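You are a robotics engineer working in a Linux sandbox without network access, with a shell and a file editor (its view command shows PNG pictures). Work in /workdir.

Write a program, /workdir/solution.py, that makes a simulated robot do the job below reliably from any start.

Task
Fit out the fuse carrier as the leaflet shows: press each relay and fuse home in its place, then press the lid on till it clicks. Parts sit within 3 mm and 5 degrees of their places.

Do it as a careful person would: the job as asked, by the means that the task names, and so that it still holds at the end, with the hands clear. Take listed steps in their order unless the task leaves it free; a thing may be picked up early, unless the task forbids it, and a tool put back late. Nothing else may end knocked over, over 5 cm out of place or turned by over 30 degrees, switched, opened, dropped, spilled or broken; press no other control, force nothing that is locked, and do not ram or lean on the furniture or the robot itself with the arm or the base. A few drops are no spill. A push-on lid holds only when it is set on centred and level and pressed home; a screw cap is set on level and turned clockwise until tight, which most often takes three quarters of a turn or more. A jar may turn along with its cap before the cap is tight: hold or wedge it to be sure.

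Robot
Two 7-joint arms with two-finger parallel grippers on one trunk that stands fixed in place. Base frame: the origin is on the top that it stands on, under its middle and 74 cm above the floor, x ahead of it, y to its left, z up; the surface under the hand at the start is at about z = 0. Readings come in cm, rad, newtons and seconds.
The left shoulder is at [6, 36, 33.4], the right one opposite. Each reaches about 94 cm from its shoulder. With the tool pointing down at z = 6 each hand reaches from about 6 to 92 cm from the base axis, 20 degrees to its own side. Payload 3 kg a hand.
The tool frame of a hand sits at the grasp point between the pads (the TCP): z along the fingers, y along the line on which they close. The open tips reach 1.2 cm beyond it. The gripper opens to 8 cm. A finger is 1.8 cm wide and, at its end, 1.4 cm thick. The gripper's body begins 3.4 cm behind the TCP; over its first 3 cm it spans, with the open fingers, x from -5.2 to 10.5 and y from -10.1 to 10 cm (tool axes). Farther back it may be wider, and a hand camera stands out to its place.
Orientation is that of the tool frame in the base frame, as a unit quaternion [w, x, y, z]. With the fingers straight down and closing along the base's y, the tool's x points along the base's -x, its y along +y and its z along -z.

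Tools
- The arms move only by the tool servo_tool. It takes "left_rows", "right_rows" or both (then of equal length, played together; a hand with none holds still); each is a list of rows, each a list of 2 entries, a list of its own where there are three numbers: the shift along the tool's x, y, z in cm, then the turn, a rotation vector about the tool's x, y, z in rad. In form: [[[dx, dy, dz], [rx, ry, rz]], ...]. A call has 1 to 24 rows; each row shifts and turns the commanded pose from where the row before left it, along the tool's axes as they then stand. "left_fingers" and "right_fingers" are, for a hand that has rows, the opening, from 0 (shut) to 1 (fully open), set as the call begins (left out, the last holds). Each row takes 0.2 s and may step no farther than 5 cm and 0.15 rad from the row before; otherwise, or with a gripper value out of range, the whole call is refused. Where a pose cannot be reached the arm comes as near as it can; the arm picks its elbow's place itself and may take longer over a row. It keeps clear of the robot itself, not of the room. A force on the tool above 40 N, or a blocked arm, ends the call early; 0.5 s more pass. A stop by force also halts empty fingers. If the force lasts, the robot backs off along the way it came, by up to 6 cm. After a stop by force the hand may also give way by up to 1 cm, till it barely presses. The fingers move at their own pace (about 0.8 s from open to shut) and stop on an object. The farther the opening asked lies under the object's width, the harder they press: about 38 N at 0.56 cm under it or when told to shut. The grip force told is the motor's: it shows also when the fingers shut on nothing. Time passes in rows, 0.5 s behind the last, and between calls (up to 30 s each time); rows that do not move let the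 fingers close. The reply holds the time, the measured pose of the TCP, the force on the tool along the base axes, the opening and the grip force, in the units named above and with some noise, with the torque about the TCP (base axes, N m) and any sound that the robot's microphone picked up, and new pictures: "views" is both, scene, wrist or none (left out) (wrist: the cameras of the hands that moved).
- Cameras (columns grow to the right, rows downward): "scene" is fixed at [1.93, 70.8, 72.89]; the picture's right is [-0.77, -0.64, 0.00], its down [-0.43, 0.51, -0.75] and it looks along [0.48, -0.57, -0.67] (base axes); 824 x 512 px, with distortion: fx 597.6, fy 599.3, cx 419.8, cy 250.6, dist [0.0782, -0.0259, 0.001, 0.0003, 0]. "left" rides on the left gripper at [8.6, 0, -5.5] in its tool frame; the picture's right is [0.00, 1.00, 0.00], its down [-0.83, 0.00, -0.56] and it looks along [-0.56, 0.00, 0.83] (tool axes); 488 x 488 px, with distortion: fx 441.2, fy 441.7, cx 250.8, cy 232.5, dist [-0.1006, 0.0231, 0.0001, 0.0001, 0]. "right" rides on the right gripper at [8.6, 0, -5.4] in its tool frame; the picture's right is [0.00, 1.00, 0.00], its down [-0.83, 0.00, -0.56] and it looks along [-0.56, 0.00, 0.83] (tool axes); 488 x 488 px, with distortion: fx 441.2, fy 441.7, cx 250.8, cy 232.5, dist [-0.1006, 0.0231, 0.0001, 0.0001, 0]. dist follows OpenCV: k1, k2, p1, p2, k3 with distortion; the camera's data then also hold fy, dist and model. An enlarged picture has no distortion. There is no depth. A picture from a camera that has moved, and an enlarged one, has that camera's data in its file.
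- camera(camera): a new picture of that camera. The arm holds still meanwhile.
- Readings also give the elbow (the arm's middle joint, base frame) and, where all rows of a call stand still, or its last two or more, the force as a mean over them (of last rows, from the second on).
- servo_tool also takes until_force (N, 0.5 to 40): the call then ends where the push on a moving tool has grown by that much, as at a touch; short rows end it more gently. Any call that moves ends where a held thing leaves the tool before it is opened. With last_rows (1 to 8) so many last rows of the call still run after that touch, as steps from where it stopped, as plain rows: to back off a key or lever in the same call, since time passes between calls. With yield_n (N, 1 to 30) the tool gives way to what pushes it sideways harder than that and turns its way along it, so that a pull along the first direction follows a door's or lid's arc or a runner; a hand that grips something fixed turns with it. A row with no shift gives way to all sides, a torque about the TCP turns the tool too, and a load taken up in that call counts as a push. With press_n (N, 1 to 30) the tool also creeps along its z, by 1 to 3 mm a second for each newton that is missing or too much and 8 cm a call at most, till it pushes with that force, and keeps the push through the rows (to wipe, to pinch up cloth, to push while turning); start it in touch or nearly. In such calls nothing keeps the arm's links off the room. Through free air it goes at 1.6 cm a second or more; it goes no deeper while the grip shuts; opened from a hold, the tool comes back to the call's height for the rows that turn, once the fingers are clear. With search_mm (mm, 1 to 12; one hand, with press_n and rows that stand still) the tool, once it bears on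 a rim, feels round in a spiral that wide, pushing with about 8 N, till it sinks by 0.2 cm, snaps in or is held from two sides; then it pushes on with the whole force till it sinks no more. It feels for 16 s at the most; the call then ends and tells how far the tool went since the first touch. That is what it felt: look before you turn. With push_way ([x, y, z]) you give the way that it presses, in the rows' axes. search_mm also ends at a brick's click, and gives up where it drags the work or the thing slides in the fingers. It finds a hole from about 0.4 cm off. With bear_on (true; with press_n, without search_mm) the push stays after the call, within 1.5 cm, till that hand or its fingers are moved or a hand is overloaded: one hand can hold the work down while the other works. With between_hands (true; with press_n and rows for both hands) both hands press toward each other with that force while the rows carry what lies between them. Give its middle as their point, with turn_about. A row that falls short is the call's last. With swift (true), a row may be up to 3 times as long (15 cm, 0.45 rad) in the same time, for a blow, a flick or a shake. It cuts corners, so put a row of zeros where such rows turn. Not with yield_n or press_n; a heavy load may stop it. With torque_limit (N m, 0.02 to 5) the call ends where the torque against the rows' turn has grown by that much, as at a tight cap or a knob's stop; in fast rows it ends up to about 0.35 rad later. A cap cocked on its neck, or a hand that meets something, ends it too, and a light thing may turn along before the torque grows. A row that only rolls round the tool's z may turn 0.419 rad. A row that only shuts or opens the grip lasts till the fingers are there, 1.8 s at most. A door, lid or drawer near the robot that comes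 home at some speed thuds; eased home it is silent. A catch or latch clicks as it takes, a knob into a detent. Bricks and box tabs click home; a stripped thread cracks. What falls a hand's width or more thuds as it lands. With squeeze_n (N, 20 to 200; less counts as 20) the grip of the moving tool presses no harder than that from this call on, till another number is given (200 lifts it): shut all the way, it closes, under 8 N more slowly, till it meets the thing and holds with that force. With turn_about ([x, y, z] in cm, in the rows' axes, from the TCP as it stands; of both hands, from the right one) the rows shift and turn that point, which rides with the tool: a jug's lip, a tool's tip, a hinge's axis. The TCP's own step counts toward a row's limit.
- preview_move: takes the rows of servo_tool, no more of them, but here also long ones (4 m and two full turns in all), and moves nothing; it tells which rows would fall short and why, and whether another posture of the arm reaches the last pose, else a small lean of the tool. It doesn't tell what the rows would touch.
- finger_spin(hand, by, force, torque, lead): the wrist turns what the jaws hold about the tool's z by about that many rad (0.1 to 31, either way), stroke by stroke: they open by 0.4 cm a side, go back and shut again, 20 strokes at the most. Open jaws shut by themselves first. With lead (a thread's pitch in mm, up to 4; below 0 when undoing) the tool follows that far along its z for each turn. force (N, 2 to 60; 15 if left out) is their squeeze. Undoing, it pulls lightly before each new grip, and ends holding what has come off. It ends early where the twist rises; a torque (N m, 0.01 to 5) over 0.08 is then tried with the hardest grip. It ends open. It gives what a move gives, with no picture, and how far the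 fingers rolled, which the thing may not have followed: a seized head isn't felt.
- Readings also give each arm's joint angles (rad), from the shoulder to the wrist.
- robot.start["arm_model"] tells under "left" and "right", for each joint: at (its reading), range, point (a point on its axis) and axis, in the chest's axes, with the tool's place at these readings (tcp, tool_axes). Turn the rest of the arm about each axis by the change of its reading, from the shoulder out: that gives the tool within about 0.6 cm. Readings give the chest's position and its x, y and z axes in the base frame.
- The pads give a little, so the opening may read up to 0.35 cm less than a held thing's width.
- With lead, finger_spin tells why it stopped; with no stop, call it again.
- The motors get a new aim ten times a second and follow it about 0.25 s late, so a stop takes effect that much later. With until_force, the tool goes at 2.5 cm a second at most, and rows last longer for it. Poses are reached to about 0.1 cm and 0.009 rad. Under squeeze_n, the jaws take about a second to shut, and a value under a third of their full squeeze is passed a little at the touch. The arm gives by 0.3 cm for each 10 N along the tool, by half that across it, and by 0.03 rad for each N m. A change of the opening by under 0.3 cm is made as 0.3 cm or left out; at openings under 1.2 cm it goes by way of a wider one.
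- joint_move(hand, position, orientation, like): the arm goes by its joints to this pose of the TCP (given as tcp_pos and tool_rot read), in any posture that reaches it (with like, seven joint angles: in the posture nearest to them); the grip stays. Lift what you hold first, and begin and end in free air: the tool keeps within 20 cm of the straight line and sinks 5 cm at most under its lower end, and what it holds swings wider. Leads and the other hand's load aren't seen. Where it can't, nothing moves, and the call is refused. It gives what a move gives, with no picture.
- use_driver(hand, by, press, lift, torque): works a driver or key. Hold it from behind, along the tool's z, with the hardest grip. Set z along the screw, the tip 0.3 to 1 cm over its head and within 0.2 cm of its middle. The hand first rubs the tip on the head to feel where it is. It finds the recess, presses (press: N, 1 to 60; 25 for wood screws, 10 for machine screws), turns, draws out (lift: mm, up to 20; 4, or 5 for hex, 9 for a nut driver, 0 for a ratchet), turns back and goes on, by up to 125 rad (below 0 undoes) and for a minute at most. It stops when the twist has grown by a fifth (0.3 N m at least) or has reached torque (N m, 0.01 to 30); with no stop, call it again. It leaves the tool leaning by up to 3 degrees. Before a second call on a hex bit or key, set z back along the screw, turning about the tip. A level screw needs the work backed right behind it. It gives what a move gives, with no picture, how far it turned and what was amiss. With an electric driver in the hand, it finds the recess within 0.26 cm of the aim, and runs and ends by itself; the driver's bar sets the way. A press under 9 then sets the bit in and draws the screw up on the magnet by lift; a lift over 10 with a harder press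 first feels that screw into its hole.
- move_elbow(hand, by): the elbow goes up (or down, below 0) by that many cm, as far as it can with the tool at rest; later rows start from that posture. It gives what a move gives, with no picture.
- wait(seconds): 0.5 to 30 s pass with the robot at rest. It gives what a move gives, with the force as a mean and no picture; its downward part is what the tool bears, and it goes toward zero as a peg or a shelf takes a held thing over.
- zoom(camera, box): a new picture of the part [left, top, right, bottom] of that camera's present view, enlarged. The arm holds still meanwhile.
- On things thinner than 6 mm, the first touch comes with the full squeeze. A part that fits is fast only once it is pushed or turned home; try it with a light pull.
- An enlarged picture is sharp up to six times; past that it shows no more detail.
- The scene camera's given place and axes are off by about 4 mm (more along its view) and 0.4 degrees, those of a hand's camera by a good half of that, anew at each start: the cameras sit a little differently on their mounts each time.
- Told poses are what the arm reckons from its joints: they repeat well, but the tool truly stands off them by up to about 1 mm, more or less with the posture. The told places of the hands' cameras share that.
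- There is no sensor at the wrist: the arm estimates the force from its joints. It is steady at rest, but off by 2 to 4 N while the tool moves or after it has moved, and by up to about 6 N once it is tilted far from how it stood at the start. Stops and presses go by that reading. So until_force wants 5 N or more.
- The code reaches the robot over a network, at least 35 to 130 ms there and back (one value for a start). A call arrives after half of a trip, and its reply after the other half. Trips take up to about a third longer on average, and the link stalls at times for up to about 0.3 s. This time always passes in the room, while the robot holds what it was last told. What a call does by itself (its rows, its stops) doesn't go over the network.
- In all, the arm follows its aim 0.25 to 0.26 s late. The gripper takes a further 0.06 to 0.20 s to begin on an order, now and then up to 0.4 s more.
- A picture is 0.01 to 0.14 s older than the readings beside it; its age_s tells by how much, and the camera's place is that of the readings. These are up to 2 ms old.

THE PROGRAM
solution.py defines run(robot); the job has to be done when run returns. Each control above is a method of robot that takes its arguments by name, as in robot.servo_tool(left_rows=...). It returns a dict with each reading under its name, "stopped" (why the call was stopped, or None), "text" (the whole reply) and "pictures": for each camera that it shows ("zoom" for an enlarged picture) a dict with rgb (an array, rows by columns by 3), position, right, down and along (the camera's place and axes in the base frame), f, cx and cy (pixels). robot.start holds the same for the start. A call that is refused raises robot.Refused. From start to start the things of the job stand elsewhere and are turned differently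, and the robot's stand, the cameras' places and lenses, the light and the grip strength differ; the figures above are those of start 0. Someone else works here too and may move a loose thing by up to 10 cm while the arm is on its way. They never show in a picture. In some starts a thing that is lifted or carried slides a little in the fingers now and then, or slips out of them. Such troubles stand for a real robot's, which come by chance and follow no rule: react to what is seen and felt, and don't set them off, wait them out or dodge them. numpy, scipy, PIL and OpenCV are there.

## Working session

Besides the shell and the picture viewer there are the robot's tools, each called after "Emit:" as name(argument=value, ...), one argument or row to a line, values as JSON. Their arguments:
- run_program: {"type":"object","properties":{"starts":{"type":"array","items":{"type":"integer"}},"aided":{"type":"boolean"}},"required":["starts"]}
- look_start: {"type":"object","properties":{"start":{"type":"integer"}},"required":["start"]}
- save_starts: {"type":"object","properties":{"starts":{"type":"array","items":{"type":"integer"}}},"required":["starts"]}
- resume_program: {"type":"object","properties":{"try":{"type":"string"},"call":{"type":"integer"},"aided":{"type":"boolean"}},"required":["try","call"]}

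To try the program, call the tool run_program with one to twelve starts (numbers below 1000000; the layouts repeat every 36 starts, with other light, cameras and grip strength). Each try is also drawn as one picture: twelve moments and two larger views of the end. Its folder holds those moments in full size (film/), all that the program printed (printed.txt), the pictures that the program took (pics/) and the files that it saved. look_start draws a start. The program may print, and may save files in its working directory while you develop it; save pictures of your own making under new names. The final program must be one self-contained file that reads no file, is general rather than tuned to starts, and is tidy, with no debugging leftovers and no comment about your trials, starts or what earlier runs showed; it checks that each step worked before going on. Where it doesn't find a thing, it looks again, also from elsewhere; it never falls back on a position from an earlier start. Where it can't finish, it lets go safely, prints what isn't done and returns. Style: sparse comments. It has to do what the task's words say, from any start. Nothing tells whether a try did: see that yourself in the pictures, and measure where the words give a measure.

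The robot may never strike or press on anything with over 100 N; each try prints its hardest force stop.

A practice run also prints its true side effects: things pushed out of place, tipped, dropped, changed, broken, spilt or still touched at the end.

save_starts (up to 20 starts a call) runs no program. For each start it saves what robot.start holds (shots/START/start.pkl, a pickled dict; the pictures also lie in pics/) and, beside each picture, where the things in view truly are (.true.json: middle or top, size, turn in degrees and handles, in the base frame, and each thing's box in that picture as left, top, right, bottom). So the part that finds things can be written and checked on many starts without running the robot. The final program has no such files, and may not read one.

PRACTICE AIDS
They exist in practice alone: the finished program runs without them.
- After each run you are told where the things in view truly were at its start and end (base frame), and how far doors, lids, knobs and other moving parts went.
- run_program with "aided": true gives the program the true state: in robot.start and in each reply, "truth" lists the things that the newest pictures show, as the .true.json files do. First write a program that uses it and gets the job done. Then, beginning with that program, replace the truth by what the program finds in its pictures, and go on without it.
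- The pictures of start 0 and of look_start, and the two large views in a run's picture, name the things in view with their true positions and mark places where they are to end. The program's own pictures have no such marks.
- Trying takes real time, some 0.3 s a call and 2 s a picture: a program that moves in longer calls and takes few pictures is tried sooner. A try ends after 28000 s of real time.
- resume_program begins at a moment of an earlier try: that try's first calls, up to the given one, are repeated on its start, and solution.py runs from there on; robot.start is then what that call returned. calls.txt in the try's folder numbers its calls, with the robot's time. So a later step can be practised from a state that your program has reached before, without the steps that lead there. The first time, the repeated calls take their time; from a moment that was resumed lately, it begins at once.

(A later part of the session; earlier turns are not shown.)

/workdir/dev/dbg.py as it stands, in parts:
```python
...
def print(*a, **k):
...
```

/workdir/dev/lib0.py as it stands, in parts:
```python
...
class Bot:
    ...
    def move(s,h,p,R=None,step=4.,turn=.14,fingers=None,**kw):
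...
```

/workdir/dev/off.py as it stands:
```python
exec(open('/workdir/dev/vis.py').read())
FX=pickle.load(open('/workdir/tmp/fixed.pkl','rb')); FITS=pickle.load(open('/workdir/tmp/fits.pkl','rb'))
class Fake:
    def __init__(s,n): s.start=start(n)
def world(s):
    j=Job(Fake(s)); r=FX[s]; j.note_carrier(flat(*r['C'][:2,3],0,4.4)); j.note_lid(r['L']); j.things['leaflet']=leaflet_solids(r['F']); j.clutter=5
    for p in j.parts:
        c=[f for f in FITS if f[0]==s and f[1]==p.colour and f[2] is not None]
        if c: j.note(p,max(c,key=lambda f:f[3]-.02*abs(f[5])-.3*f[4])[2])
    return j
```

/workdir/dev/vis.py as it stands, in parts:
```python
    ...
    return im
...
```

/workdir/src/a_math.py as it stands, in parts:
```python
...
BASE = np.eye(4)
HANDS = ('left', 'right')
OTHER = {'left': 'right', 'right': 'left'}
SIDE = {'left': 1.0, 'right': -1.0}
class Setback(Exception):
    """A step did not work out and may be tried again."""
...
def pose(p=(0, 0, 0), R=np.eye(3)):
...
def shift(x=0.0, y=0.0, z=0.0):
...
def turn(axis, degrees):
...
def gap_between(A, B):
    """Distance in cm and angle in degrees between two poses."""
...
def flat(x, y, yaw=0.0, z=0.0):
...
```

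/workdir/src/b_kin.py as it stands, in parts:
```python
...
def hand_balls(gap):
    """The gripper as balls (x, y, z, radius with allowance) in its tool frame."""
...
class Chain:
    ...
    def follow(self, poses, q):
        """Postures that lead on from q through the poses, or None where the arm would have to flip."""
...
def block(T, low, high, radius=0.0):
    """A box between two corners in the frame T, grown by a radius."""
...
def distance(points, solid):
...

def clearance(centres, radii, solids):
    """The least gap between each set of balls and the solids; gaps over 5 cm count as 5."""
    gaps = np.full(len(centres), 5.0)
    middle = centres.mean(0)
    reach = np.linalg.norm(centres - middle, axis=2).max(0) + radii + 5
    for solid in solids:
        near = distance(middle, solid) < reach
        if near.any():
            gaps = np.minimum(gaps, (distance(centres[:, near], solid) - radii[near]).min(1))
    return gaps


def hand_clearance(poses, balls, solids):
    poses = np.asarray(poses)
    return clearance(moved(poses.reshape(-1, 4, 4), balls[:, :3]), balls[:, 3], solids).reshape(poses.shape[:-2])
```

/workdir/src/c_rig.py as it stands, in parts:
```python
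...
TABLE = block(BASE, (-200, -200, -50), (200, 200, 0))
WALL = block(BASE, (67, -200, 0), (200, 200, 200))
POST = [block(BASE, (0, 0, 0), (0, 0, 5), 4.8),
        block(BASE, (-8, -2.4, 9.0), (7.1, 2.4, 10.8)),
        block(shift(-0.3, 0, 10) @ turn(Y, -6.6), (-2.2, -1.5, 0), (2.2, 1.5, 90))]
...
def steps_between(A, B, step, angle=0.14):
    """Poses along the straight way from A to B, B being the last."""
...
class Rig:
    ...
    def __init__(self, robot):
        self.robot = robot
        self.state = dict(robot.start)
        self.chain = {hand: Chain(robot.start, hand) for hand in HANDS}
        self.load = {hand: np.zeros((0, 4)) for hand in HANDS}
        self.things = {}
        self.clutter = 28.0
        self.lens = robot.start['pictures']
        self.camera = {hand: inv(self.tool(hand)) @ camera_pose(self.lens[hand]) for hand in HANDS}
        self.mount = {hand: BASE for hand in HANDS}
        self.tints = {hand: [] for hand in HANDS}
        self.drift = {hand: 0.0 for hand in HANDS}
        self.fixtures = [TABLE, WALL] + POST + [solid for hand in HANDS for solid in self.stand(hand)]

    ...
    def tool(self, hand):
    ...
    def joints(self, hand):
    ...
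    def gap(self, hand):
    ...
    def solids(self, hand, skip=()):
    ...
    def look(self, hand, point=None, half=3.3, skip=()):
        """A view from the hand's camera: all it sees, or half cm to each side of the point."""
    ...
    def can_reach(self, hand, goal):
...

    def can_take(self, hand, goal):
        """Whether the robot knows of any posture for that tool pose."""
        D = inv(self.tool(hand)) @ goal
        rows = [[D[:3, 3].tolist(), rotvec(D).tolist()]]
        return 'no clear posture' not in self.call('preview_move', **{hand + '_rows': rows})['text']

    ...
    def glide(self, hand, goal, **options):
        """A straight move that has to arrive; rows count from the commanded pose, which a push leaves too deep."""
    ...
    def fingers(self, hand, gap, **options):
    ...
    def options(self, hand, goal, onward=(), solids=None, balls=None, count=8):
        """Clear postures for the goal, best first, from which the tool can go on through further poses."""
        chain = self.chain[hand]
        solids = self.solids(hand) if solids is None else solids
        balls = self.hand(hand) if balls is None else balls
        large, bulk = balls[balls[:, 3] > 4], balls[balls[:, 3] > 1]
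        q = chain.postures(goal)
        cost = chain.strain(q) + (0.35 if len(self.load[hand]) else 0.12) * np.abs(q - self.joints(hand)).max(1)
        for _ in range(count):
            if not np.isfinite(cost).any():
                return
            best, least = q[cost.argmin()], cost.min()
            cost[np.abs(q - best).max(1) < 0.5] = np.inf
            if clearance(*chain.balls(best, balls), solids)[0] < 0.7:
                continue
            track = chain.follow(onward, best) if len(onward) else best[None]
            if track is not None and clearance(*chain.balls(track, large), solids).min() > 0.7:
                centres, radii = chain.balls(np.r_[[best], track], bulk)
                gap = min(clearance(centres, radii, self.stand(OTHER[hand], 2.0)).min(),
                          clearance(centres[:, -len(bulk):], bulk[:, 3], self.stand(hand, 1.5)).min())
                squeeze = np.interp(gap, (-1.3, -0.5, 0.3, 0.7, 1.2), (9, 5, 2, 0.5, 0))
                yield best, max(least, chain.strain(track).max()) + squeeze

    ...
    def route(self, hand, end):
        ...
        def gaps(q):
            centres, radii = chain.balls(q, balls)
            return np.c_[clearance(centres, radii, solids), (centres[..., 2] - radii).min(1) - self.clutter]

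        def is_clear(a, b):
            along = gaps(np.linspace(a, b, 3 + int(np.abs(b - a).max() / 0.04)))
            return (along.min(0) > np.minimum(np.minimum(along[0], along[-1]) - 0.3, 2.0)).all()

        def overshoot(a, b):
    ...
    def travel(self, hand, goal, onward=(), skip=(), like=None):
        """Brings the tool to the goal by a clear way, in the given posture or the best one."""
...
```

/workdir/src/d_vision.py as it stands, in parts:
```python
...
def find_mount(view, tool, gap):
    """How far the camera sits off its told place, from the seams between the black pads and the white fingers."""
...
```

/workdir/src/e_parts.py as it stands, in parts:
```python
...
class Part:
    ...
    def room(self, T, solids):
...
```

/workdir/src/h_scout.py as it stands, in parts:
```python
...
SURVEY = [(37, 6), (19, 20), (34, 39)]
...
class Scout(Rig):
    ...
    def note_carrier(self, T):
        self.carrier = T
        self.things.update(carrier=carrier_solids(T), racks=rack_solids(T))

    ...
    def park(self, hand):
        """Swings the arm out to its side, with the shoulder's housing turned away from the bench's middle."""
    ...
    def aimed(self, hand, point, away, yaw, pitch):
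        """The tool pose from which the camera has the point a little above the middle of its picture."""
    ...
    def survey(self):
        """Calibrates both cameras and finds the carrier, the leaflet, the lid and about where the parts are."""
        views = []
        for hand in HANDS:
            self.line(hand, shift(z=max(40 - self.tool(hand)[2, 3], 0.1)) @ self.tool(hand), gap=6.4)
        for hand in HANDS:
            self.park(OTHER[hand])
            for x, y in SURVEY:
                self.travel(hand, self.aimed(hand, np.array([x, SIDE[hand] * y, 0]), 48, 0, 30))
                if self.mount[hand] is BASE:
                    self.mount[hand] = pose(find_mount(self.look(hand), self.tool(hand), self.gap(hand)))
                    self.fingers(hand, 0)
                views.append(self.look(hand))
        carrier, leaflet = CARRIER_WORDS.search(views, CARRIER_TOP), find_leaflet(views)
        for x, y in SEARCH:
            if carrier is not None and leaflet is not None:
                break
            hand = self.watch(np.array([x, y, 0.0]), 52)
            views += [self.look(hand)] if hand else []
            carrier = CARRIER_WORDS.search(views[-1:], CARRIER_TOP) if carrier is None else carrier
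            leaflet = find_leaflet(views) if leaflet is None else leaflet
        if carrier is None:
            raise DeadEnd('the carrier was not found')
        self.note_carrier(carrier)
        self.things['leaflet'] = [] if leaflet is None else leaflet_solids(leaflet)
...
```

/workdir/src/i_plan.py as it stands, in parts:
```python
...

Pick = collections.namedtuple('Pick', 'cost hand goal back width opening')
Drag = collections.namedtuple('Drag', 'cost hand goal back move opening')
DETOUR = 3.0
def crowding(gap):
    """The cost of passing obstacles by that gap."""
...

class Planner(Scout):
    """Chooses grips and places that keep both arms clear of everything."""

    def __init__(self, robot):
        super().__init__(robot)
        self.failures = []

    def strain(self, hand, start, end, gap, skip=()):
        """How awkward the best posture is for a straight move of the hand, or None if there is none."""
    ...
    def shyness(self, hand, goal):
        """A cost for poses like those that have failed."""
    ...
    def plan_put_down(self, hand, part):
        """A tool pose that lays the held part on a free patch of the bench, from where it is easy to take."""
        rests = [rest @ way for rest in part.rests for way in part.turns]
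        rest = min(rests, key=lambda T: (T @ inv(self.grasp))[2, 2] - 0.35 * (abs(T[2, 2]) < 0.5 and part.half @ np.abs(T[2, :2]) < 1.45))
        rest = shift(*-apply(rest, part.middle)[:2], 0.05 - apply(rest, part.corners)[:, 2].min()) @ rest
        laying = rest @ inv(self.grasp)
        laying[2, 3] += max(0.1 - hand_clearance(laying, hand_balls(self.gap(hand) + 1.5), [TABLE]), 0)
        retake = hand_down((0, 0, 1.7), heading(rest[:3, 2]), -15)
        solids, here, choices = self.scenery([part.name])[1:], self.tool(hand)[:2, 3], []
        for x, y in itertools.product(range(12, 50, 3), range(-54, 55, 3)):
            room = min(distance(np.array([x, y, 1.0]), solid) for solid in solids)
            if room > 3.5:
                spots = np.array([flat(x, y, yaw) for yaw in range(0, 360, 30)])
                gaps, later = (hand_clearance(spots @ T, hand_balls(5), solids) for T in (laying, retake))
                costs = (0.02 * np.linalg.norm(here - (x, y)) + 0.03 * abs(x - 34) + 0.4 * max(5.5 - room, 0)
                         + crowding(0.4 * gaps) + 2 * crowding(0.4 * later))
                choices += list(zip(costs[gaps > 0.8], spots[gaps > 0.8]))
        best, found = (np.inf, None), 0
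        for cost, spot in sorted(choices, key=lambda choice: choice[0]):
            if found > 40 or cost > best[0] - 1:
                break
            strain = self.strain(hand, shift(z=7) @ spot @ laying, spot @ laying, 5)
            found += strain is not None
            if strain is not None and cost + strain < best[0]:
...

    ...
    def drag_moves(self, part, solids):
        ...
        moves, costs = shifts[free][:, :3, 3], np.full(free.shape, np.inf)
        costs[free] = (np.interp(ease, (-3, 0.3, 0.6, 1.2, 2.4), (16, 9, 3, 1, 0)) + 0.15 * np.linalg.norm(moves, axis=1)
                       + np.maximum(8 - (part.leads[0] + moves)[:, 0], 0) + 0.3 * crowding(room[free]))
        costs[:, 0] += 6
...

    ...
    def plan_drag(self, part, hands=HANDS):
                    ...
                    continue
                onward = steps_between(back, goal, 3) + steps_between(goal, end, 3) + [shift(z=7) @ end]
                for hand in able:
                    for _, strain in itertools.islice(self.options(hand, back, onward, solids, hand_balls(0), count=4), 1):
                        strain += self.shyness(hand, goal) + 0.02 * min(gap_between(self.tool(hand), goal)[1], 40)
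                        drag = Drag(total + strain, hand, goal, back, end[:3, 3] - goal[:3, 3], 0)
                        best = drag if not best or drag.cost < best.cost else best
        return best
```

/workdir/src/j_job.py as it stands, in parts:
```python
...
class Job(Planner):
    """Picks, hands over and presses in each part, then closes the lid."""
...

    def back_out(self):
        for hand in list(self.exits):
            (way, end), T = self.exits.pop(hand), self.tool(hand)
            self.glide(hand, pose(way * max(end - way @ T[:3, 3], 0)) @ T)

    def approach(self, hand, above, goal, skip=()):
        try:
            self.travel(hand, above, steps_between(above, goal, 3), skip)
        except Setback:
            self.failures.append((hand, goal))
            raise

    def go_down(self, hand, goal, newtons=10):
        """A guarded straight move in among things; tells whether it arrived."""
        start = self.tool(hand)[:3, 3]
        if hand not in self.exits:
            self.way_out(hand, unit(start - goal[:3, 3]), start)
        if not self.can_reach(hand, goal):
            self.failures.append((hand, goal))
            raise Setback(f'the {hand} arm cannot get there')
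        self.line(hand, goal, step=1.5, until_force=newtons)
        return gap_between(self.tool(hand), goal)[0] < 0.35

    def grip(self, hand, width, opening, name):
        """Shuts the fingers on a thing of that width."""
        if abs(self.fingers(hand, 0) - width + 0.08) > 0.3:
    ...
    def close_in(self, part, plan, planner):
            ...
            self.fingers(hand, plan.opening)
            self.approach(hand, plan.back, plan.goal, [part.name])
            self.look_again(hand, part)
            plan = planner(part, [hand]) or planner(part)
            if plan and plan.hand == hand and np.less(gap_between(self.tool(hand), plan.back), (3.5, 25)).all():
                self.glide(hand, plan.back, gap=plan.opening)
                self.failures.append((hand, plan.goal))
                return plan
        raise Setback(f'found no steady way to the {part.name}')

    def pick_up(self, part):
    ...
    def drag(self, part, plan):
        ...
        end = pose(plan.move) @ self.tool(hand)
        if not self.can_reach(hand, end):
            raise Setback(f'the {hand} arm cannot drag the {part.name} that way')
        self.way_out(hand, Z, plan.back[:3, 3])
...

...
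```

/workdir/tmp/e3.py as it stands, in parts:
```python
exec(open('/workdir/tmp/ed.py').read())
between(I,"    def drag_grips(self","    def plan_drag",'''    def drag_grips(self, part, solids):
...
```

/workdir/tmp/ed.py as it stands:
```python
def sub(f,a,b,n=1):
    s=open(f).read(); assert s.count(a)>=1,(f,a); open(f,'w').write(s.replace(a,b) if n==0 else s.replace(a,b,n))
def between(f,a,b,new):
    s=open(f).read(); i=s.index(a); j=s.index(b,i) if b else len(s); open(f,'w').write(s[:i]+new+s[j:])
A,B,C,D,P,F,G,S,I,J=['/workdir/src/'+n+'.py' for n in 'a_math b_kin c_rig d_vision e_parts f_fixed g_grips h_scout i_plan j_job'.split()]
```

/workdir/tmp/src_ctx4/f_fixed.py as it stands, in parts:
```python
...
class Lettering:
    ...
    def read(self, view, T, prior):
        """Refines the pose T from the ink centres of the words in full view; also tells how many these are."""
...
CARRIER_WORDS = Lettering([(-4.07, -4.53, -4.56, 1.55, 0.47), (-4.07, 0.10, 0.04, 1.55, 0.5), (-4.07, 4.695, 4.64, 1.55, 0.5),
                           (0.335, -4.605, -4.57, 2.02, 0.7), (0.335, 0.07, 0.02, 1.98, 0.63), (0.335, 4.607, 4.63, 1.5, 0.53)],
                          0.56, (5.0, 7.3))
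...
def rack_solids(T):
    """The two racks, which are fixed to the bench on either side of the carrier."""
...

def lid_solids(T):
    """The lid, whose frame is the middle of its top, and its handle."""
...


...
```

```bash
cd /workdir && cat > tmp/e1.py <<'X'
exec(open('/workdir/tmp/ed.py').read())
between(B,'def clearance(','def hand_clearance(','''def clearances(centres, radii, solids):
    """The least gap between each set of balls and each solid; gaps over 5 cm count as 5."""
    gaps = np.full((len(centres), len(solids)), 5.0)
    middle = centres.mean(0)
    reach = np.linalg.norm(centres - middle, axis=2).max(0) + radii + 5
    for i, solid in enumerate(solids):
        close = distance(middle, solid) < reach
        if close.any():
            gaps[:, i] = np.minimum((distance(centres[:, close], solid) - radii[close]).min(1), 5)
    return gaps


def clearance(centres, radii, solids):
    return clearances(centres, radii, solids).min(1, initial=5.0)


''')
sub(C,"WALL = block(BASE, (67, -200, 0), (200, 200, 200))\n","")
sub(C,"        self.things = {}\n","        self.things = {'wall': wall_solids(shift(20))}\n")
sub(C,"[TABLE, WALL] + POST","[TABLE] + POST")
sub(F,"def lid_solids(T):",'''def wall_solids(T):
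    """The wall behind the bench, from the carrier's frame."""
    return [block(T, (41.3, -200, -10), (200, 200, 200))]


def lid_solids(T):''')
sub(S,"racks=rack_solids(T))","racks=rack_solids(T), wall=wall_solids(flat(*T[:2, 3])))")
sub(C,'''            return np.c_[clearance(centres, radii, solids), (centres[..., 2] - radii).min(1) - self.clutter]

        def is_clear(a, b):
            along = gaps(np.linspace(a, b, 3 + int(np.abs(b - a).max() / 0.04)))
            return (along.min(0) > np.minimum(np.minimum(along[0], along[-1]) - 0.3, 2.0)).all()
''','''            return np.c_[clearances(centres, radii, solids), (centres[..., 2] - radii).min(1) - self.clutter]

        def is_clear(a, b):
            along = gaps(np.linspace(a, b, 3 + int(np.abs(b - a).max() / 0.04)))
            ends = along[[0, -1]].min(0) - 0.3
            return (along.min(0) > np.minimum(ends, np.clip(ends[:-1].min(), 0.7, 2.0))).all()
''')
sub(C,'''                squeeze = np.interp(gap, (-1.3, -0.5, 0.3, 0.7, 1.2), (9, 5, 2, 0.5, 0))
''','''                squeeze = (np.interp(gap, (-1.3, -0.5, 0.3, 0.7, 1.2), (9, 5, 2, 0.5, 0))
                           + np.interp(clearance(centres[:, :-len(bulk)], radii[:-len(bulk)], POST).min(), (0.7, 2, 3.5), (4, 1, 0)))
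''')
sub(C,'''    def can_take(self''','''    def arm_fits(self, hand, poses, skip=()):
        """Whether the arm keeps off everything while the tool goes on from the present posture through the poses."""
        chain, q, balls = self.chain[hand], self.joints(hand), self.hand(hand)
        track = chain.follow(poses, q)
        if track is None:
            return False
        gaps = clearances(*chain.balls(np.r_[[q], track], balls[balls[:, 3] > 4]), self.solids(hand, skip))
        return (gaps.min(0) > np.minimum(gaps[0] - 0.2, 0.4)).all()

    def can_take(self''')
X
python tmp/e1.py && cat > tmp/k2.py <<'X'
exec(open('/workdir/dev/off.py').read())
def kin(j):
    def swing(hand,q):
        T=j.chain[hand].tool(q)[0]; x,y,z,w=Rotation.from_matrix(T[:3,:3]).as_quat()
        j.state[hand+'_joint angles']=list(q); j.state[hand+'_tcp_pos']=T[:3,3]; j.state[hand+'_tool_rot']=[w,x,y,z]; j.n+=1
    j.swing=swing; j.can_take=lambda h,T:True; j.n=0; j.state['stopped']=None
    def line(hand,goal,**k):
        tr=j.chain[hand].follow(steps_between(j.tool(hand),goal,3),j.joints(hand)); swing(hand,tr[-1])
    j.line=line
    return j
if __name__=='__main__':
  for s in range(36):
    j=kin(Job(Fake(s))); t=time.time(); out=[]
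    ext=max((lambda c,r:(c[0,:,0]+r).max())(*j.chain[h].balls(j.joints(h),j.hand(h))) for h in HANDS)
    for hand in HANDS: j.line(hand, shift(z=max(40 - j.tool(hand)[2, 3], 0.1)) @ j.tool(hand))
    for hand in HANDS:
        for f in [lambda:j.park(OTHER[hand])]+[lambda x=x,y=y:j.travel(hand, j.aimed(hand, np.array([x, SIDE[hand] * y, 0]), 48, 0, 30)) for x,y in SURVEY]:
            j.n=0
            try: f(); out.append(j.n)
            except Setback as e: out.append('X')
    print(s,round(FX[s]['C'][0,3]),'ext',round(ext,1),out,round(time.time()-t,1))
X
python tmp/k2.py
```

```text
0 30 ext 69.1 [2, 2, 1, 1, 1, 2, 1, 1] 0.4
1 30 ext 64.1 [2, 2, 1, 1, 1, 3, 1, 1] 0.5
2 25 ext 60.0 [1, 1, 1, 1, 1, 2, 1, 1] 0.2
3 25 ext 63.3 [1, 1, 1, 1, 1, 2, 1, 1] 0.2
4 25 ext 64.0 [2, 2, 1, 1, 1, 2, 1, 1] 0.4
5 30 ext 60.9 [1, 1, 1, 1, 1, 2, 1, 1] 0.2
6 30 ext 60.6 [1, 1, 1, 1, 1, 2, 1, 1] 0.2
7 20 ext 54.1 [1, 1, 1, 1, 1, 2, 1, 1] 0.2
8 30 ext 73.7 [1, 1, 1, 1, 1, 2, 1, 1] 0.2
9 30 ext 60.2 [2, 2, 1, 1, 1, 2, 1, 1] 0.3
10 30 ext 58.6 [2, 2, 1, 1, 1, 2, 1, 1] 0.4
11 30 ext 63.0 [1, 1, 1, 1, 1, 2, 1, 1] 0.2
12 30 ext 62.6 [2, 1, 1, 1, 1, 2, 1, 1] 0.3
13 30 ext 69.2 [2, 2, 1, 1, 1, 2, 1, 1] 0.4
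14 30 ext 61.1 [2, 2, 1, 1, 1, 2, 1, 1] 0.4
15 30 ext 69.8 [1, 1, 1, 1, 1, 2, 1, 1] 0.2
16 30 ext 59.8 [2, 1, 1, 1, 1, 2, 1, 1] 0.3
17 30 ext 70.3 [2, 2, 1, 1, 1, 2, 1, 1] 0.4
18 30 ext 71.9 [1, 1, 1, 1, 1, 2, 1, 1] 0.2
19 30 ext 72.6 [2, 2, 1, 1, 1, 2, 1, 1] 0.4
20 25 ext 63.8 [1, 1, 1, 1, 1, 2, 1, 1] 0.1
21 25 ext 70.2 [2, 1, 1, 1, 1, 2, 1, 1] 0.3
22 30 ext 56.9 [2, 1, 1, 1, 1, 2, 1, 1] 0.3
23 30 ext 66.7 [2, 1, 1, 1, 1, 2, 1, 1] 0.3
24 30 ext 62.7 [1, 1, 1, 1, 1, 2, 1, 1] 0.2
25 25 ext 63.8 [1, 1, 1, 1, 1, 2, 1, 1] 0.2
26 30 ext 67.9 [2, 2, 1, 1, 1, 2, 1, 1] 0.5
27 25 ext 63.8 [1, 1, 1, 1, 1, 2, 1, 1] 0.2
28 30 ext 66.1 [2, 1, 1, 1, 1, 2, 1, 1] 0.3
29 30 ext 57.8 [2, 2, 1, 1, 1, 2, 1, 1] 0.4
30 25 ext 62.3 [2, 1, 1, 1, 1, 2, 1, 1] 0.3
31 30 ext 66.8 [1, 1, 1, 1, 1, 2, 1, 1] 0.2
32 30 ext 57.7 [2, 1, 1, 1, 1, 2, 1, 1] 0.3Traceback (most recent call last):
  File "/workdir/tmp/k2.py", line 15, in <module>
    for hand in HANDS: j.line(hand, shift(z=max(40 - j.tool(hand)[2, 3], 0.1)) @ j.tool(hand))
                       ~~~~~~^^^^^^^^^^^^^^^^^^^^^^^^^^^^^^^^^^^^^^^^^^^^^^^^^^^^^^^^^^^^^^^^^
  File "/workdir/tmp/k2.py", line 8, in line
    tr=j.chain[hand].follow(steps_between(j.tool(hand),goal,3),j.joints(hand)); swing(hand,tr[-1])
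                                                                                           ~~^^^^
TypeError: 'NoneType' object is not subscriptable
```

```bash
cd /workdir && cat > tmp/k3.py <<'X'
exec(open('/workdir/dev/off.py').read())
for s in range(36):
    j=Job(Fake(s)); o=[]
    for h in HANDS:
        c,r=j.chain[h].balls(j.joints(h),j.hand(h)); i=(c[0,:,0]+r).argmax()
        o.append(f"{h[0]} tcp {j.tool(h)[:3,3].round(0)} ball {i} x {c[0,i,0]+r[i]:.1f} z {c[0,i,2]:.0f}")
    if s in (7,8,18,19,21,33,4,3,20): print(s,round(FX[s]['C'][0,3])+42,o)
print(min(Job(Fake(s)).tool(h)[2,3] for s in range(36) for h in HANDS))
X
python tmp/k3.py
```

```text
3 67 ['l tcp [58. -0. 32.] ball 120 x 63.3 z 39', 'r tcp [ 44. -52.  35.] ball 118 x 49.7 z 43']
4 67 ['l tcp [54. 19. 26.] ball 118 x 60.2 z 33', 'r tcp [ 58. -30.  34.] ball 118 x 64.0 z 41']
7 62 ['l tcp [48. -3. 36.] ball 119 x 54.1 z 41', 'r tcp [ 41. -53.  36.] ball 119 x 47.2 z 42']
8 72 ['l tcp [68.  5. 28.] ball 119 x 73.7 z 33', 'r tcp [ 50. -36.  29.] ball 120 x 55.9 z 36']
18 72 ['l tcp [66.  5. 27.] ball 118 x 71.9 z 34', 'r tcp [ 44. -49.  33.] ball 119 x 49.8 z 39']
19 72 ['l tcp [57. 37. 27.] ball 120 x 63.0 z 35', 'r tcp [ 67. -18.  35.] ball 117 x 72.6 z 41']
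20 67 ['l tcp [58.  4. 34.] ball 118 x 63.8 z 42', 'r tcp [ 46. -44.  35.] ball 118 x 51.7 z 43']
21 67 ['l tcp [65. 16. 33.] ball 118 x 70.2 z 40', 'r tcp [ 53. -31.  35.] ball 118 x 58.6 z 43']
33 67 ['l tcp [57. 17. 28.] ball 120 x 62.2 z 36', 'r tcp [ 54. -25.  31.] ball 117 x 59.5 z 36']
25.33
```

```bash
cd /workdir && ls shots/7/pics shots/21/pics runs/028_start7/film; python tmp/mo.py tmp/m.png 2 824 shots/7/pics/*scene.png shots/21/pics/*scene.png $(ls runs/028_start7/film/* | sed -n '10p;11p')
```

```text
runs/028_start7/film:
00_0s.png
01_0s.png
02_6s.png
03_6s.png
04_11s.png
05_11s.png
06_16s.png
07_16s.png
08_23s.png
09_23s.png
10_25s.png
11_25s.png

shots/21/pics:
000_left.json
000_left.png
000_left.true.json
000_right.json
000_right.png
000_right.true.json
000_scene.json
000_scene.png
000_scene.true.json

shots/7/pics:
000_left.json
000_left.png
000_left.true.json
000_right.json
000_right.png
000_right.true.json
000_scene.json
000_scene.png
000_scene.true.json
```

View /workdir/tmp/m.png

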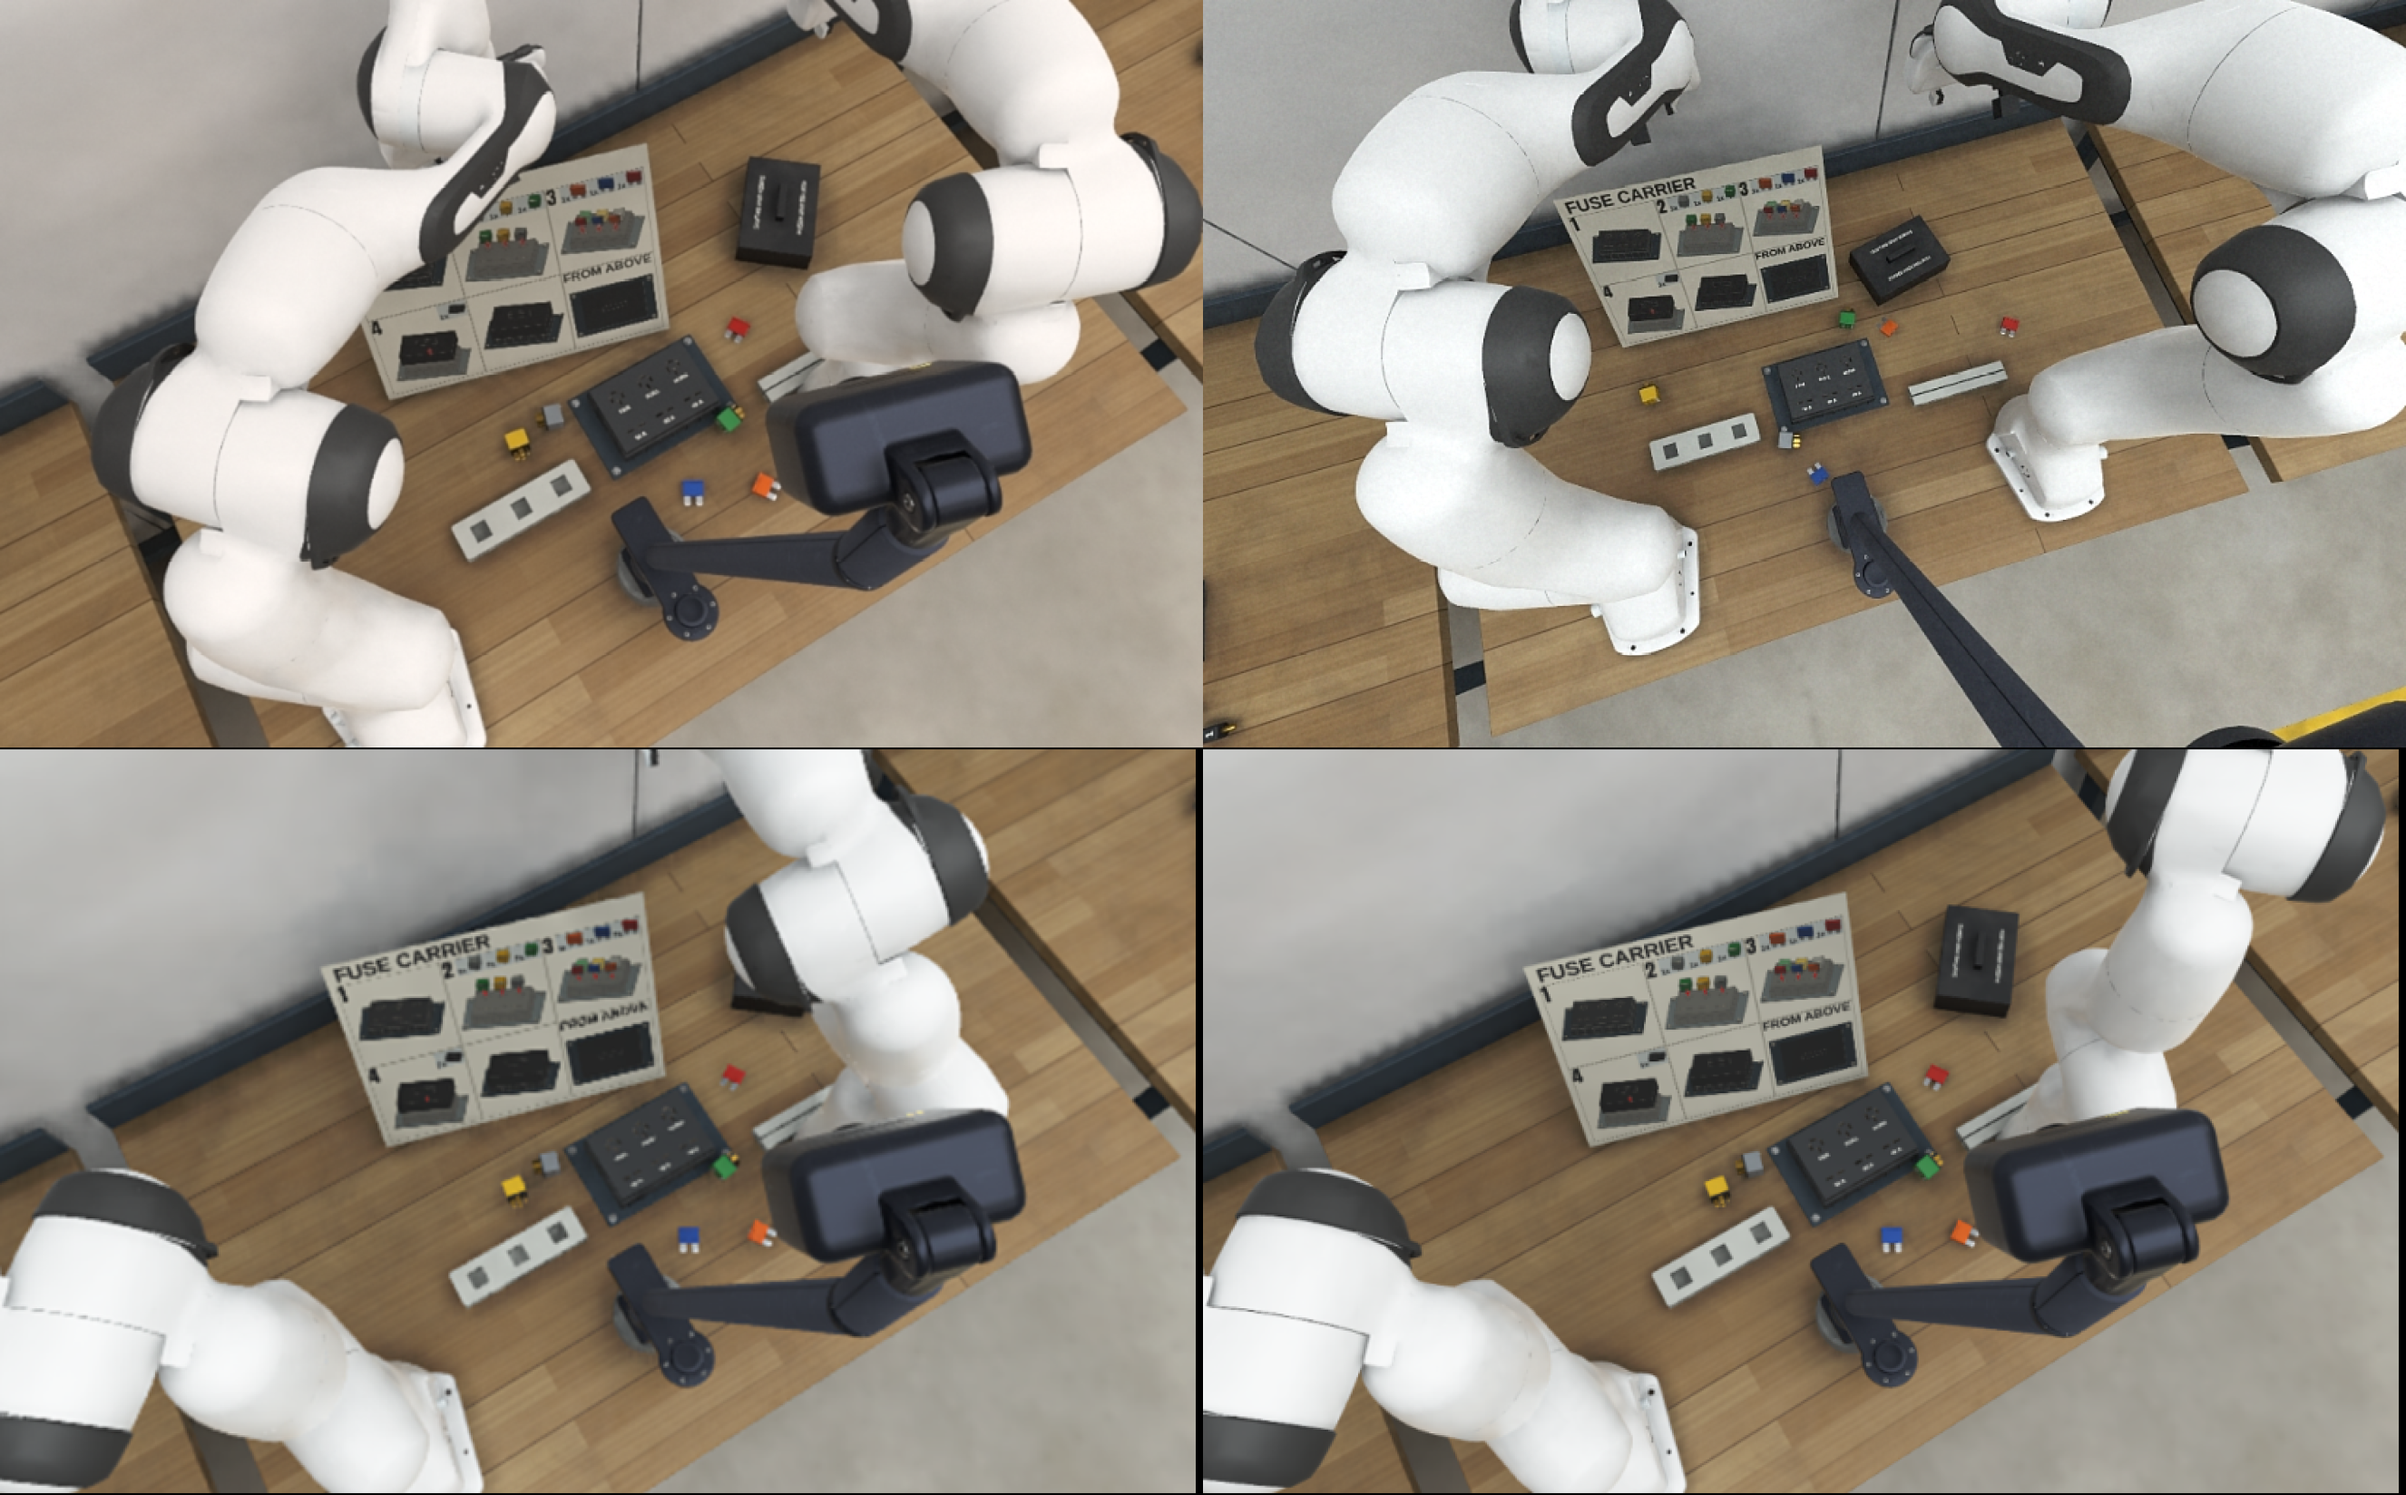

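```bash
cd /workdir && cat > tmp/e2.py <<'X'
exec(open('/workdir/tmp/ed.py').read())
sub(F,"(41.3, -200, -10)","(42, -200, -10)")
between(S,"        views = []\n        for hand in HANDS:\n            self.line","        carrier, leaflet = CARRIER_WORDS","""        views = []
        for hand in HANDS:
            x, _, z = self.tool(hand)[:3, 3]
            self.line(hand, shift(min(52 - x, 0), 0, max(40 - z, 0.1)) @ self.tool(hand), gap=6.4)
        for hand, (x, y) in itertools.product(HANDS, SURVEY):
            try:
                self.park(OTHER[hand])
                self.travel(hand, self.aimed(hand, np.array([x, SIDE[hand] * y, 0]), 48, 0, 30))
            except Setback as setback:
                print(setback)
            if self.mount[hand] is BASE:
                self.mount[hand] = pose(find_mount(self.look(hand), self.tool(hand), self.gap(hand)))
                self.fingers(hand, 0)
            views.append(self.look(hand))
""")
# whole way of a plan
sub(I,"Pick = collections.namedtuple('Pick', 'cost hand goal back width opening')\nDrag = collections.namedtuple('Drag', 'cost hand goal back move opening')",
 "Pick = collections.namedtuple('Pick', 'cost hand goal back width opening move', defaults=[np.zeros(3)])\nDrag = collections.namedtuple('Drag', 'cost hand goal back move opening')")
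sub(I,"class Planner(Scout):",'''def way_of(plan):
    """The tool's poses from above a loose part down to it, along the bench if it is dragged, and up again."""
    down, end = steps_between(plan.back, plan.goal, 3), pose(plan.move) @ plan.goal
    return down + steps_between(plan.goal, end, 3) + [shift(z=7) @ end] if plan.move.any() else down


class Planner(Scout):''')
sub(I,'''                onward = steps_between(back, goal, 3) + steps_between(goal, end, 3) + [shift(z=7) @ end]
                for hand in able:
                    for _, strain in itertools.islice(self.options(hand, back, onward, solids, hand_balls(0), count=4), 1):
                        strain += self.shyness(hand, goal) + 0.02 * min(gap_between(self.tool(hand), goal)[1], 40)
                        drag = Drag(total + strain, hand, goal, back, end[:3, 3] - goal[:3, 3], 0)
                        best = drag if not best or drag.cost < best.cost else best
''','''                drag = Drag(total, None, goal, back, end[:3, 3] - goal[:3, 3], 0)
                for hand in able:
                    for _, strain in itertools.islice(self.options(hand, back, way_of(drag), solids, hand_balls(0), count=4), 1):
                        strain += self.shyness(hand, goal) + 0.02 * min(gap_between(self.tool(hand), goal)[1], 40)
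                        if not best or total + strain < best.cost:
                            best = drag._replace(cost=total + strain, hand=hand)
''')
sub(I,"+ np.maximum(8 - (part.leads[0] + moves)[:, 0], 0) + 0.3 * crowding(room[free]))",
      "+ np.maximum(8 - ends[:, 0], 0) + 3 * np.maximum(np.abs(ends - self.carrier[:3, 3])[:, 1] - 52, 0)\n                       + 0.3 * crowding(room[free]))")
sub(I,"        costs[free] = (np.interp(ease","        ends = part.leads[0] + moves\n        costs[free] = (np.interp(ease")
sub(I,"itertools.product(range(12, 50, 3), range(-54, 55, 3)):","itertools.product(range(12, 50, 3), self.carrier[1, 3] + np.arange(-48, 49, 3)):")
between(J,"    def back_out(self):","    def go_down(",'''    def back_out(self):
        """Draws the hands out from among things: the way they came in, or else on a clear slant."""
        for hand in list(self.exits):
            way, level = self.exits.pop(hand)
            for lean in [0 * X] + [0.7 * turn(Z, angle)[:3, 0] for angle in (0, 45, -45, 90, -90, 135, -135, 180)]:
                T, slant = self.tool(hand), way + lean - way * (way @ lean)
                goal = pose(slant * max(level - way @ T[:3, 3], 0)) @ T
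                poses = steps_between(T, goal, 1)
                gaps = hand_clearance([T] + poses, self.hand(hand), self.solids(hand)[1:])
                if lean.any() and not (gaps.min() > min(gaps[0], 0.3) - 0.05 and self.arm_fits(hand, poses) and self.can_reach(hand, goal)):
                    continue
                try:
                    self.glide(hand, goal)
                    break
                except Setback as setback:
                    print(f'Trying again: {setback}')

    def approach(self, hand, above, goal, skip=(), way=None):
        try:
            self.travel(hand, above, way or steps_between(above, goal, 3), skip)
        except Setback:
            self.failures.append((hand, goal))
            raise

''')
sub(J,"        if not self.can_reach(hand, goal):\n            self.failures.append((hand, goal))\n            raise Setback(f'the {hand} arm cannot get there')",
 "        if not (self.arm_fits(hand, steps_between(self.tool(hand), goal, 2)) and self.can_reach(hand, goal)):\n            self.failures.append((hand, goal))\n            raise Setback(f'the {hand} arm cannot get there')")
sub(J,"self.approach(hand, plan.back, plan.goal, [part.name])\n            self.look_again","self.approach(hand, plan.back, plan.goal, [part.name], way_of(plan))\n            self.look_again")
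sub(J,"            if plan and plan.hand == hand and np.less(gap_between(self.tool(hand), plan.back), (3.5, 25)).all():\n",
"            if (plan and plan.hand == hand and np.less(gap_between(self.tool(hand), plan.back), (3.5, 25)).all()\n                    and self.arm_fits(hand, steps_between(self.tool(hand), plan.back, 3) + way_of(plan))):\n")
sub(J,"        if not self.can_reach(hand, end):\n","        if not (self.arm_fits(hand, steps_between(self.tool(hand), end, 2)) and self.can_reach(hand, end)):\n")
sub(C,"def arm_fits(self, hand, poses, skip=()):","def arm_fits(self, hand, poses):")
sub(C,"balls[balls[:, 3] > 4]), self.solids(hand, skip))","balls[balls[:, 3] > 4]), self.solids(hand))")
X
python tmp/e2.py; sed -i 's/^    for hand in HANDS: j.line.*/    for hand in HANDS: j.line(hand, shift(min(52-j.tool(hand)[0,3],0),0,max(40 - j.tool(hand)[2, 3], 0.1)) @ j.tool(hand))/; s/; swing(hand,tr\[-1\])/; tr is None or swing(hand,tr[-1])/' tmp/k2.py; python tmp/k2.py | grep -c X; cat tmp/g5.py
```

```text
0
exec(open('/workdir/dev/off.py').read())
out=[]
for s in range(int(sys.argv[1]),36,2):
    j=world(s)
    for p in j.parts:
        if p.pose is None: print(s,p.colour,'nopose'); continue
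        t=time.process_time(); k=j.plan_pick(p); d=None
        if k is None or k.cost>8:
            d=j.plan_drag(p)
            print(s,p.colour,p.leads[0],'tilt',round(np.degrees(np.arccos(p.pose[2,2]))),'pick',k and round(k.cost,1),'drag',d and (d.hand,round(float(d.cost),1),d.move[:2],d.goal[:3,2]),round(time.process_time()-t,1),flush=True)
        out.append((s,p.colour,k and k.cost,d is not None))
        j.note(p,j.socket(p))
pickle.dump(out,open(f'tmp/g5_{sys.argv[1]}.pkl','wb'))
```

```bash
cd /workdir && python - <<'X'
exec(open('/workdir/tmp/ed.py').read())
sub(J,"""                return plan
        raise Setback(f'found no steady""","""                return plan
        self.failures += [(plan.hand, plan.goal)] if plan else []
        raise Setback(f'found no steady""")
X
for s in 2 4 5 6 8 14 34; do echo "== $s"; grep -h "examine grey\|again grey\|not where\|squarely\|again yellow" runs/028_start$s/log.txt | grep -B2 "not where\|squarely" | grep -v '^--' | cut -c1-130 | head -24; done
```

```text
== 2
   #48 again grey r0.47 [ -0.18 -69.41   1.86] tilt 1 | err [ -0.88 -87.51   0.46] tilt 90
   #49 again grey r0.66 [ -0.02 -69.37   1.76] tilt 2 | err [ -0.72 -87.47   0.36] tilt 90
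Trying again: the right hand did not close squarely on the grey HORN relay
   #58 examine grey r0.63 [ 18.79 -27.58   1.86] tilt 0 | err [ 18.09 -45.68   0.46] tilt 90
   #60 again grey r0.03 [ 18.81 -27.51   1.86] tilt 1 | err [ 18.11 -45.61   0.46] tilt 90
Trying again: the grey HORN relay is not where it was
   #71 examine grey r0.45 [ 18.74 -22.6    3.1 ] tilt 90 | err [ 18.04 -40.7    1.7 ] tilt 90
   #72 again grey r0.19 [ 18.73 -22.58   3.12] tilt 90 | err [ 18.03 -40.68   1.72] tilt 90
Trying again: the grey HORN relay is not where it was
== 4
   #31 examine grey r0.54 [ 59.87 -63.86   1.4 ] tilt 90 | err [ 28.27 -81.96   0.  ] tilt 90
   #32 again grey r-0.05 [ 59.88 -63.93   1.4 ] tilt 90 | err [ 28.28 -82.03  -0.  ] tilt 90
Trying again: the grey HORN relay is not where it was
   #49 examine grey r0.55 [ -2.77 -64.14   1.86] tilt 0 | err [-34.37 -82.24   0.46] tilt 90
   #50 again grey r-0.03 [ -2.69 -64.17   1.9 ] tilt 0 | err [-34.29 -82.27   0.5 ] tilt 90
Trying again: the grey HORN relay is not where it was
   #60 examine grey r0.62 [ 22.7  -21.23   6.16] tilt 0 | err [ -8.9  -39.33   4.76] tilt 90
   #61 again grey r0.28 [ 22.64 -21.27   6.21] tilt 2 | err [ -8.96 -39.37   4.81] tilt 90
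Trying again: the grey HORN relay is not where it was
   #71 examine grey r0.47 [ 20.86 -14.53   3.7 ] tilt 23 | err [-10.74 -32.63   2.3 ] tilt 90
   #72 again grey r-0.14 [ 20.87 -14.43   3.65] tilt 23 | err [-10.73 -32.53   2.25] tilt 90
Trying again: the grey HORN relay is not where it was
   #81 examine grey r0.74 [31.56 18.28  1.42] tilt 90 | err [-0.04  0.18  0.02] tilt 90
   #82 again grey r0.71 [31.63 18.13  1.34] tilt 90 | err [ 0.03  0.03 -0.06] tilt 90
Trying again: the right hand did not close squarely on the grey HORN relay
   #84 examine grey r0.87 [31.73 18.08  1.39] tilt 90 | err [ 0.03 -0.02 -0.01] tilt 90
   #85 again grey r0.56 [31.93 18.12  1.34] tilt 91 | err [ 0.23  0.02 -0.06] tilt 90
Trying again: the left hand did not close squarely on the grey HORN relay
== 5
   #15 examine grey r0.27 [25.34 24.13  3.1 ] tilt 90 | err [-8.36 10.43  1.7 ] tilt 90
   #16 again yellow r-0.53 [35.12 33.04  1.27] tilt 90 | err [-4.48  2.94 -0.13] tilt 90
Trying again: the yellow FUEL relay is not where it was
== 6
   #37 examine grey r0.98 [38.62 30.52  1.44] tilt 90 | err [ 0.02 -0.08  0.04] tilt 90
   #38 again grey r-0.55 [38.63 30.54  1.43] tilt 90 | err [-1.27 -6.06  0.03] tilt 90
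Trying again: the grey HORN relay is not where it was
== 8
   #10 again yellow r-0.54 [38.43 34.16  1.37] tilt 90 | err [ 3.83 -6.24 -0.03] tilt 90
Trying again: the yellow FUEL relay is not where it was
== 14
   #11 again yellow r-0.53 [11.69  2.46  1.4 ] tilt 90 | err [ 6.59 -3.34  0.  ] tilt 90
Trying again: the yellow FUEL relay is not where it was
   #58 examine grey r0.43 [26.42 26.21  3.56] tilt 7 | err [ -6.98 -16.59   2.16] tilt 90
   #59 again grey r0.22 [26.47 26.22  3.54] tilt 7 | err [ -6.93 -16.58   2.14] tilt 90
Trying again: the grey HORN relay is not where it was
== 34
   #61 examine grey r0.57 [ 19.96 -24.61   4.22] tilt 124 | err [ -1.24 -41.41   1.72] tilt 0
   #62 again grey r-0.53 [ 19.95 -24.55   4.22] tilt 124 | err [ -1.25 -41.35   1.72] tilt 0
Trying again: the grey HORN relay is not where it was
   #70 examine grey r0.56 [22.73 10.51  3.56] tilt 0 | err [ 1.53 -6.29  1.06] tilt 0
   #71 again grey r0.64 [23.2  10.53  3.97] tilt 3 | err [ 2.   -6.27  1.47] tilt 0
Trying again: the right hand did not close squarely on the grey HORN relay
   #80 examine grey r0.51 [ 18.13 -21.76   3.5 ] tilt 93 | err [ -3.07 -38.56   1.  ] tilt 0
   #82 again grey r-0.43 [ 18.23 -21.62   3.62] tilt 93 | err [ -2.97 -38.42   1.12] tilt 0
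Trying again: the grey HORN relay is not where it was
   #93 examine grey r0.42 [ 19.3  -24.61   3.1 ] tilt 90 | err [ -1.9  -41.41   0.6 ] tilt 0
   #94 again grey r0.27 [ 19.19 -24.64   2.79] tilt 94 | err [ -2.01 -41.44   0.29] tilt 0
Trying again: the grey HORN relay is not where it was
   #103 examine grey r0.43 [ 19.23 -24.83   3.1 ] tilt 90 | err [ -1.97 -41.63   0.6 ] tilt 0
   #104 again grey r0.22 [ 19.17 -24.84   2.76] tilt 94 | err [ -2.03 -41.64   0.26] tilt 0
Trying again: the grey HORN relay is not where it was
   #115 examine grey r0.56 [ 19.74 -24.44   3.77] tilt 103 | err [ -1.46 -41.24   1.27] tilt 0
   #116 again grey r-0.55 [ 19.74 -24.43   3.76] tilt 103 | err [ -1.46 -41.23   1.26] tilt 0
Trying again: the grey HORN relay is not where it was
   #125 examine grey r0.49 [22.01 13.17  3.1 ] tilt 90 | err [ 0.81 -3.63  0.6 ] tilt 0
   #126 again grey r-0.28 [21.88 13.12  3.09] tilt 89 | err [ 0.68 -3.68  0.59] tilt 0
Trying again: the grey HORN relay is not where it was
   #133 examine grey r0.44 [22.9  14.41  3.1 ] tilt 90 | err [ 1.7  -2.39  0.6 ] tilt 0
   #134 again grey r-0.31 [22.8  14.51  2.98] tilt 90 | err [ 1.6  -2.29  0.48] tilt 0
Trying again: the grey HORN relay is not where it was
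```

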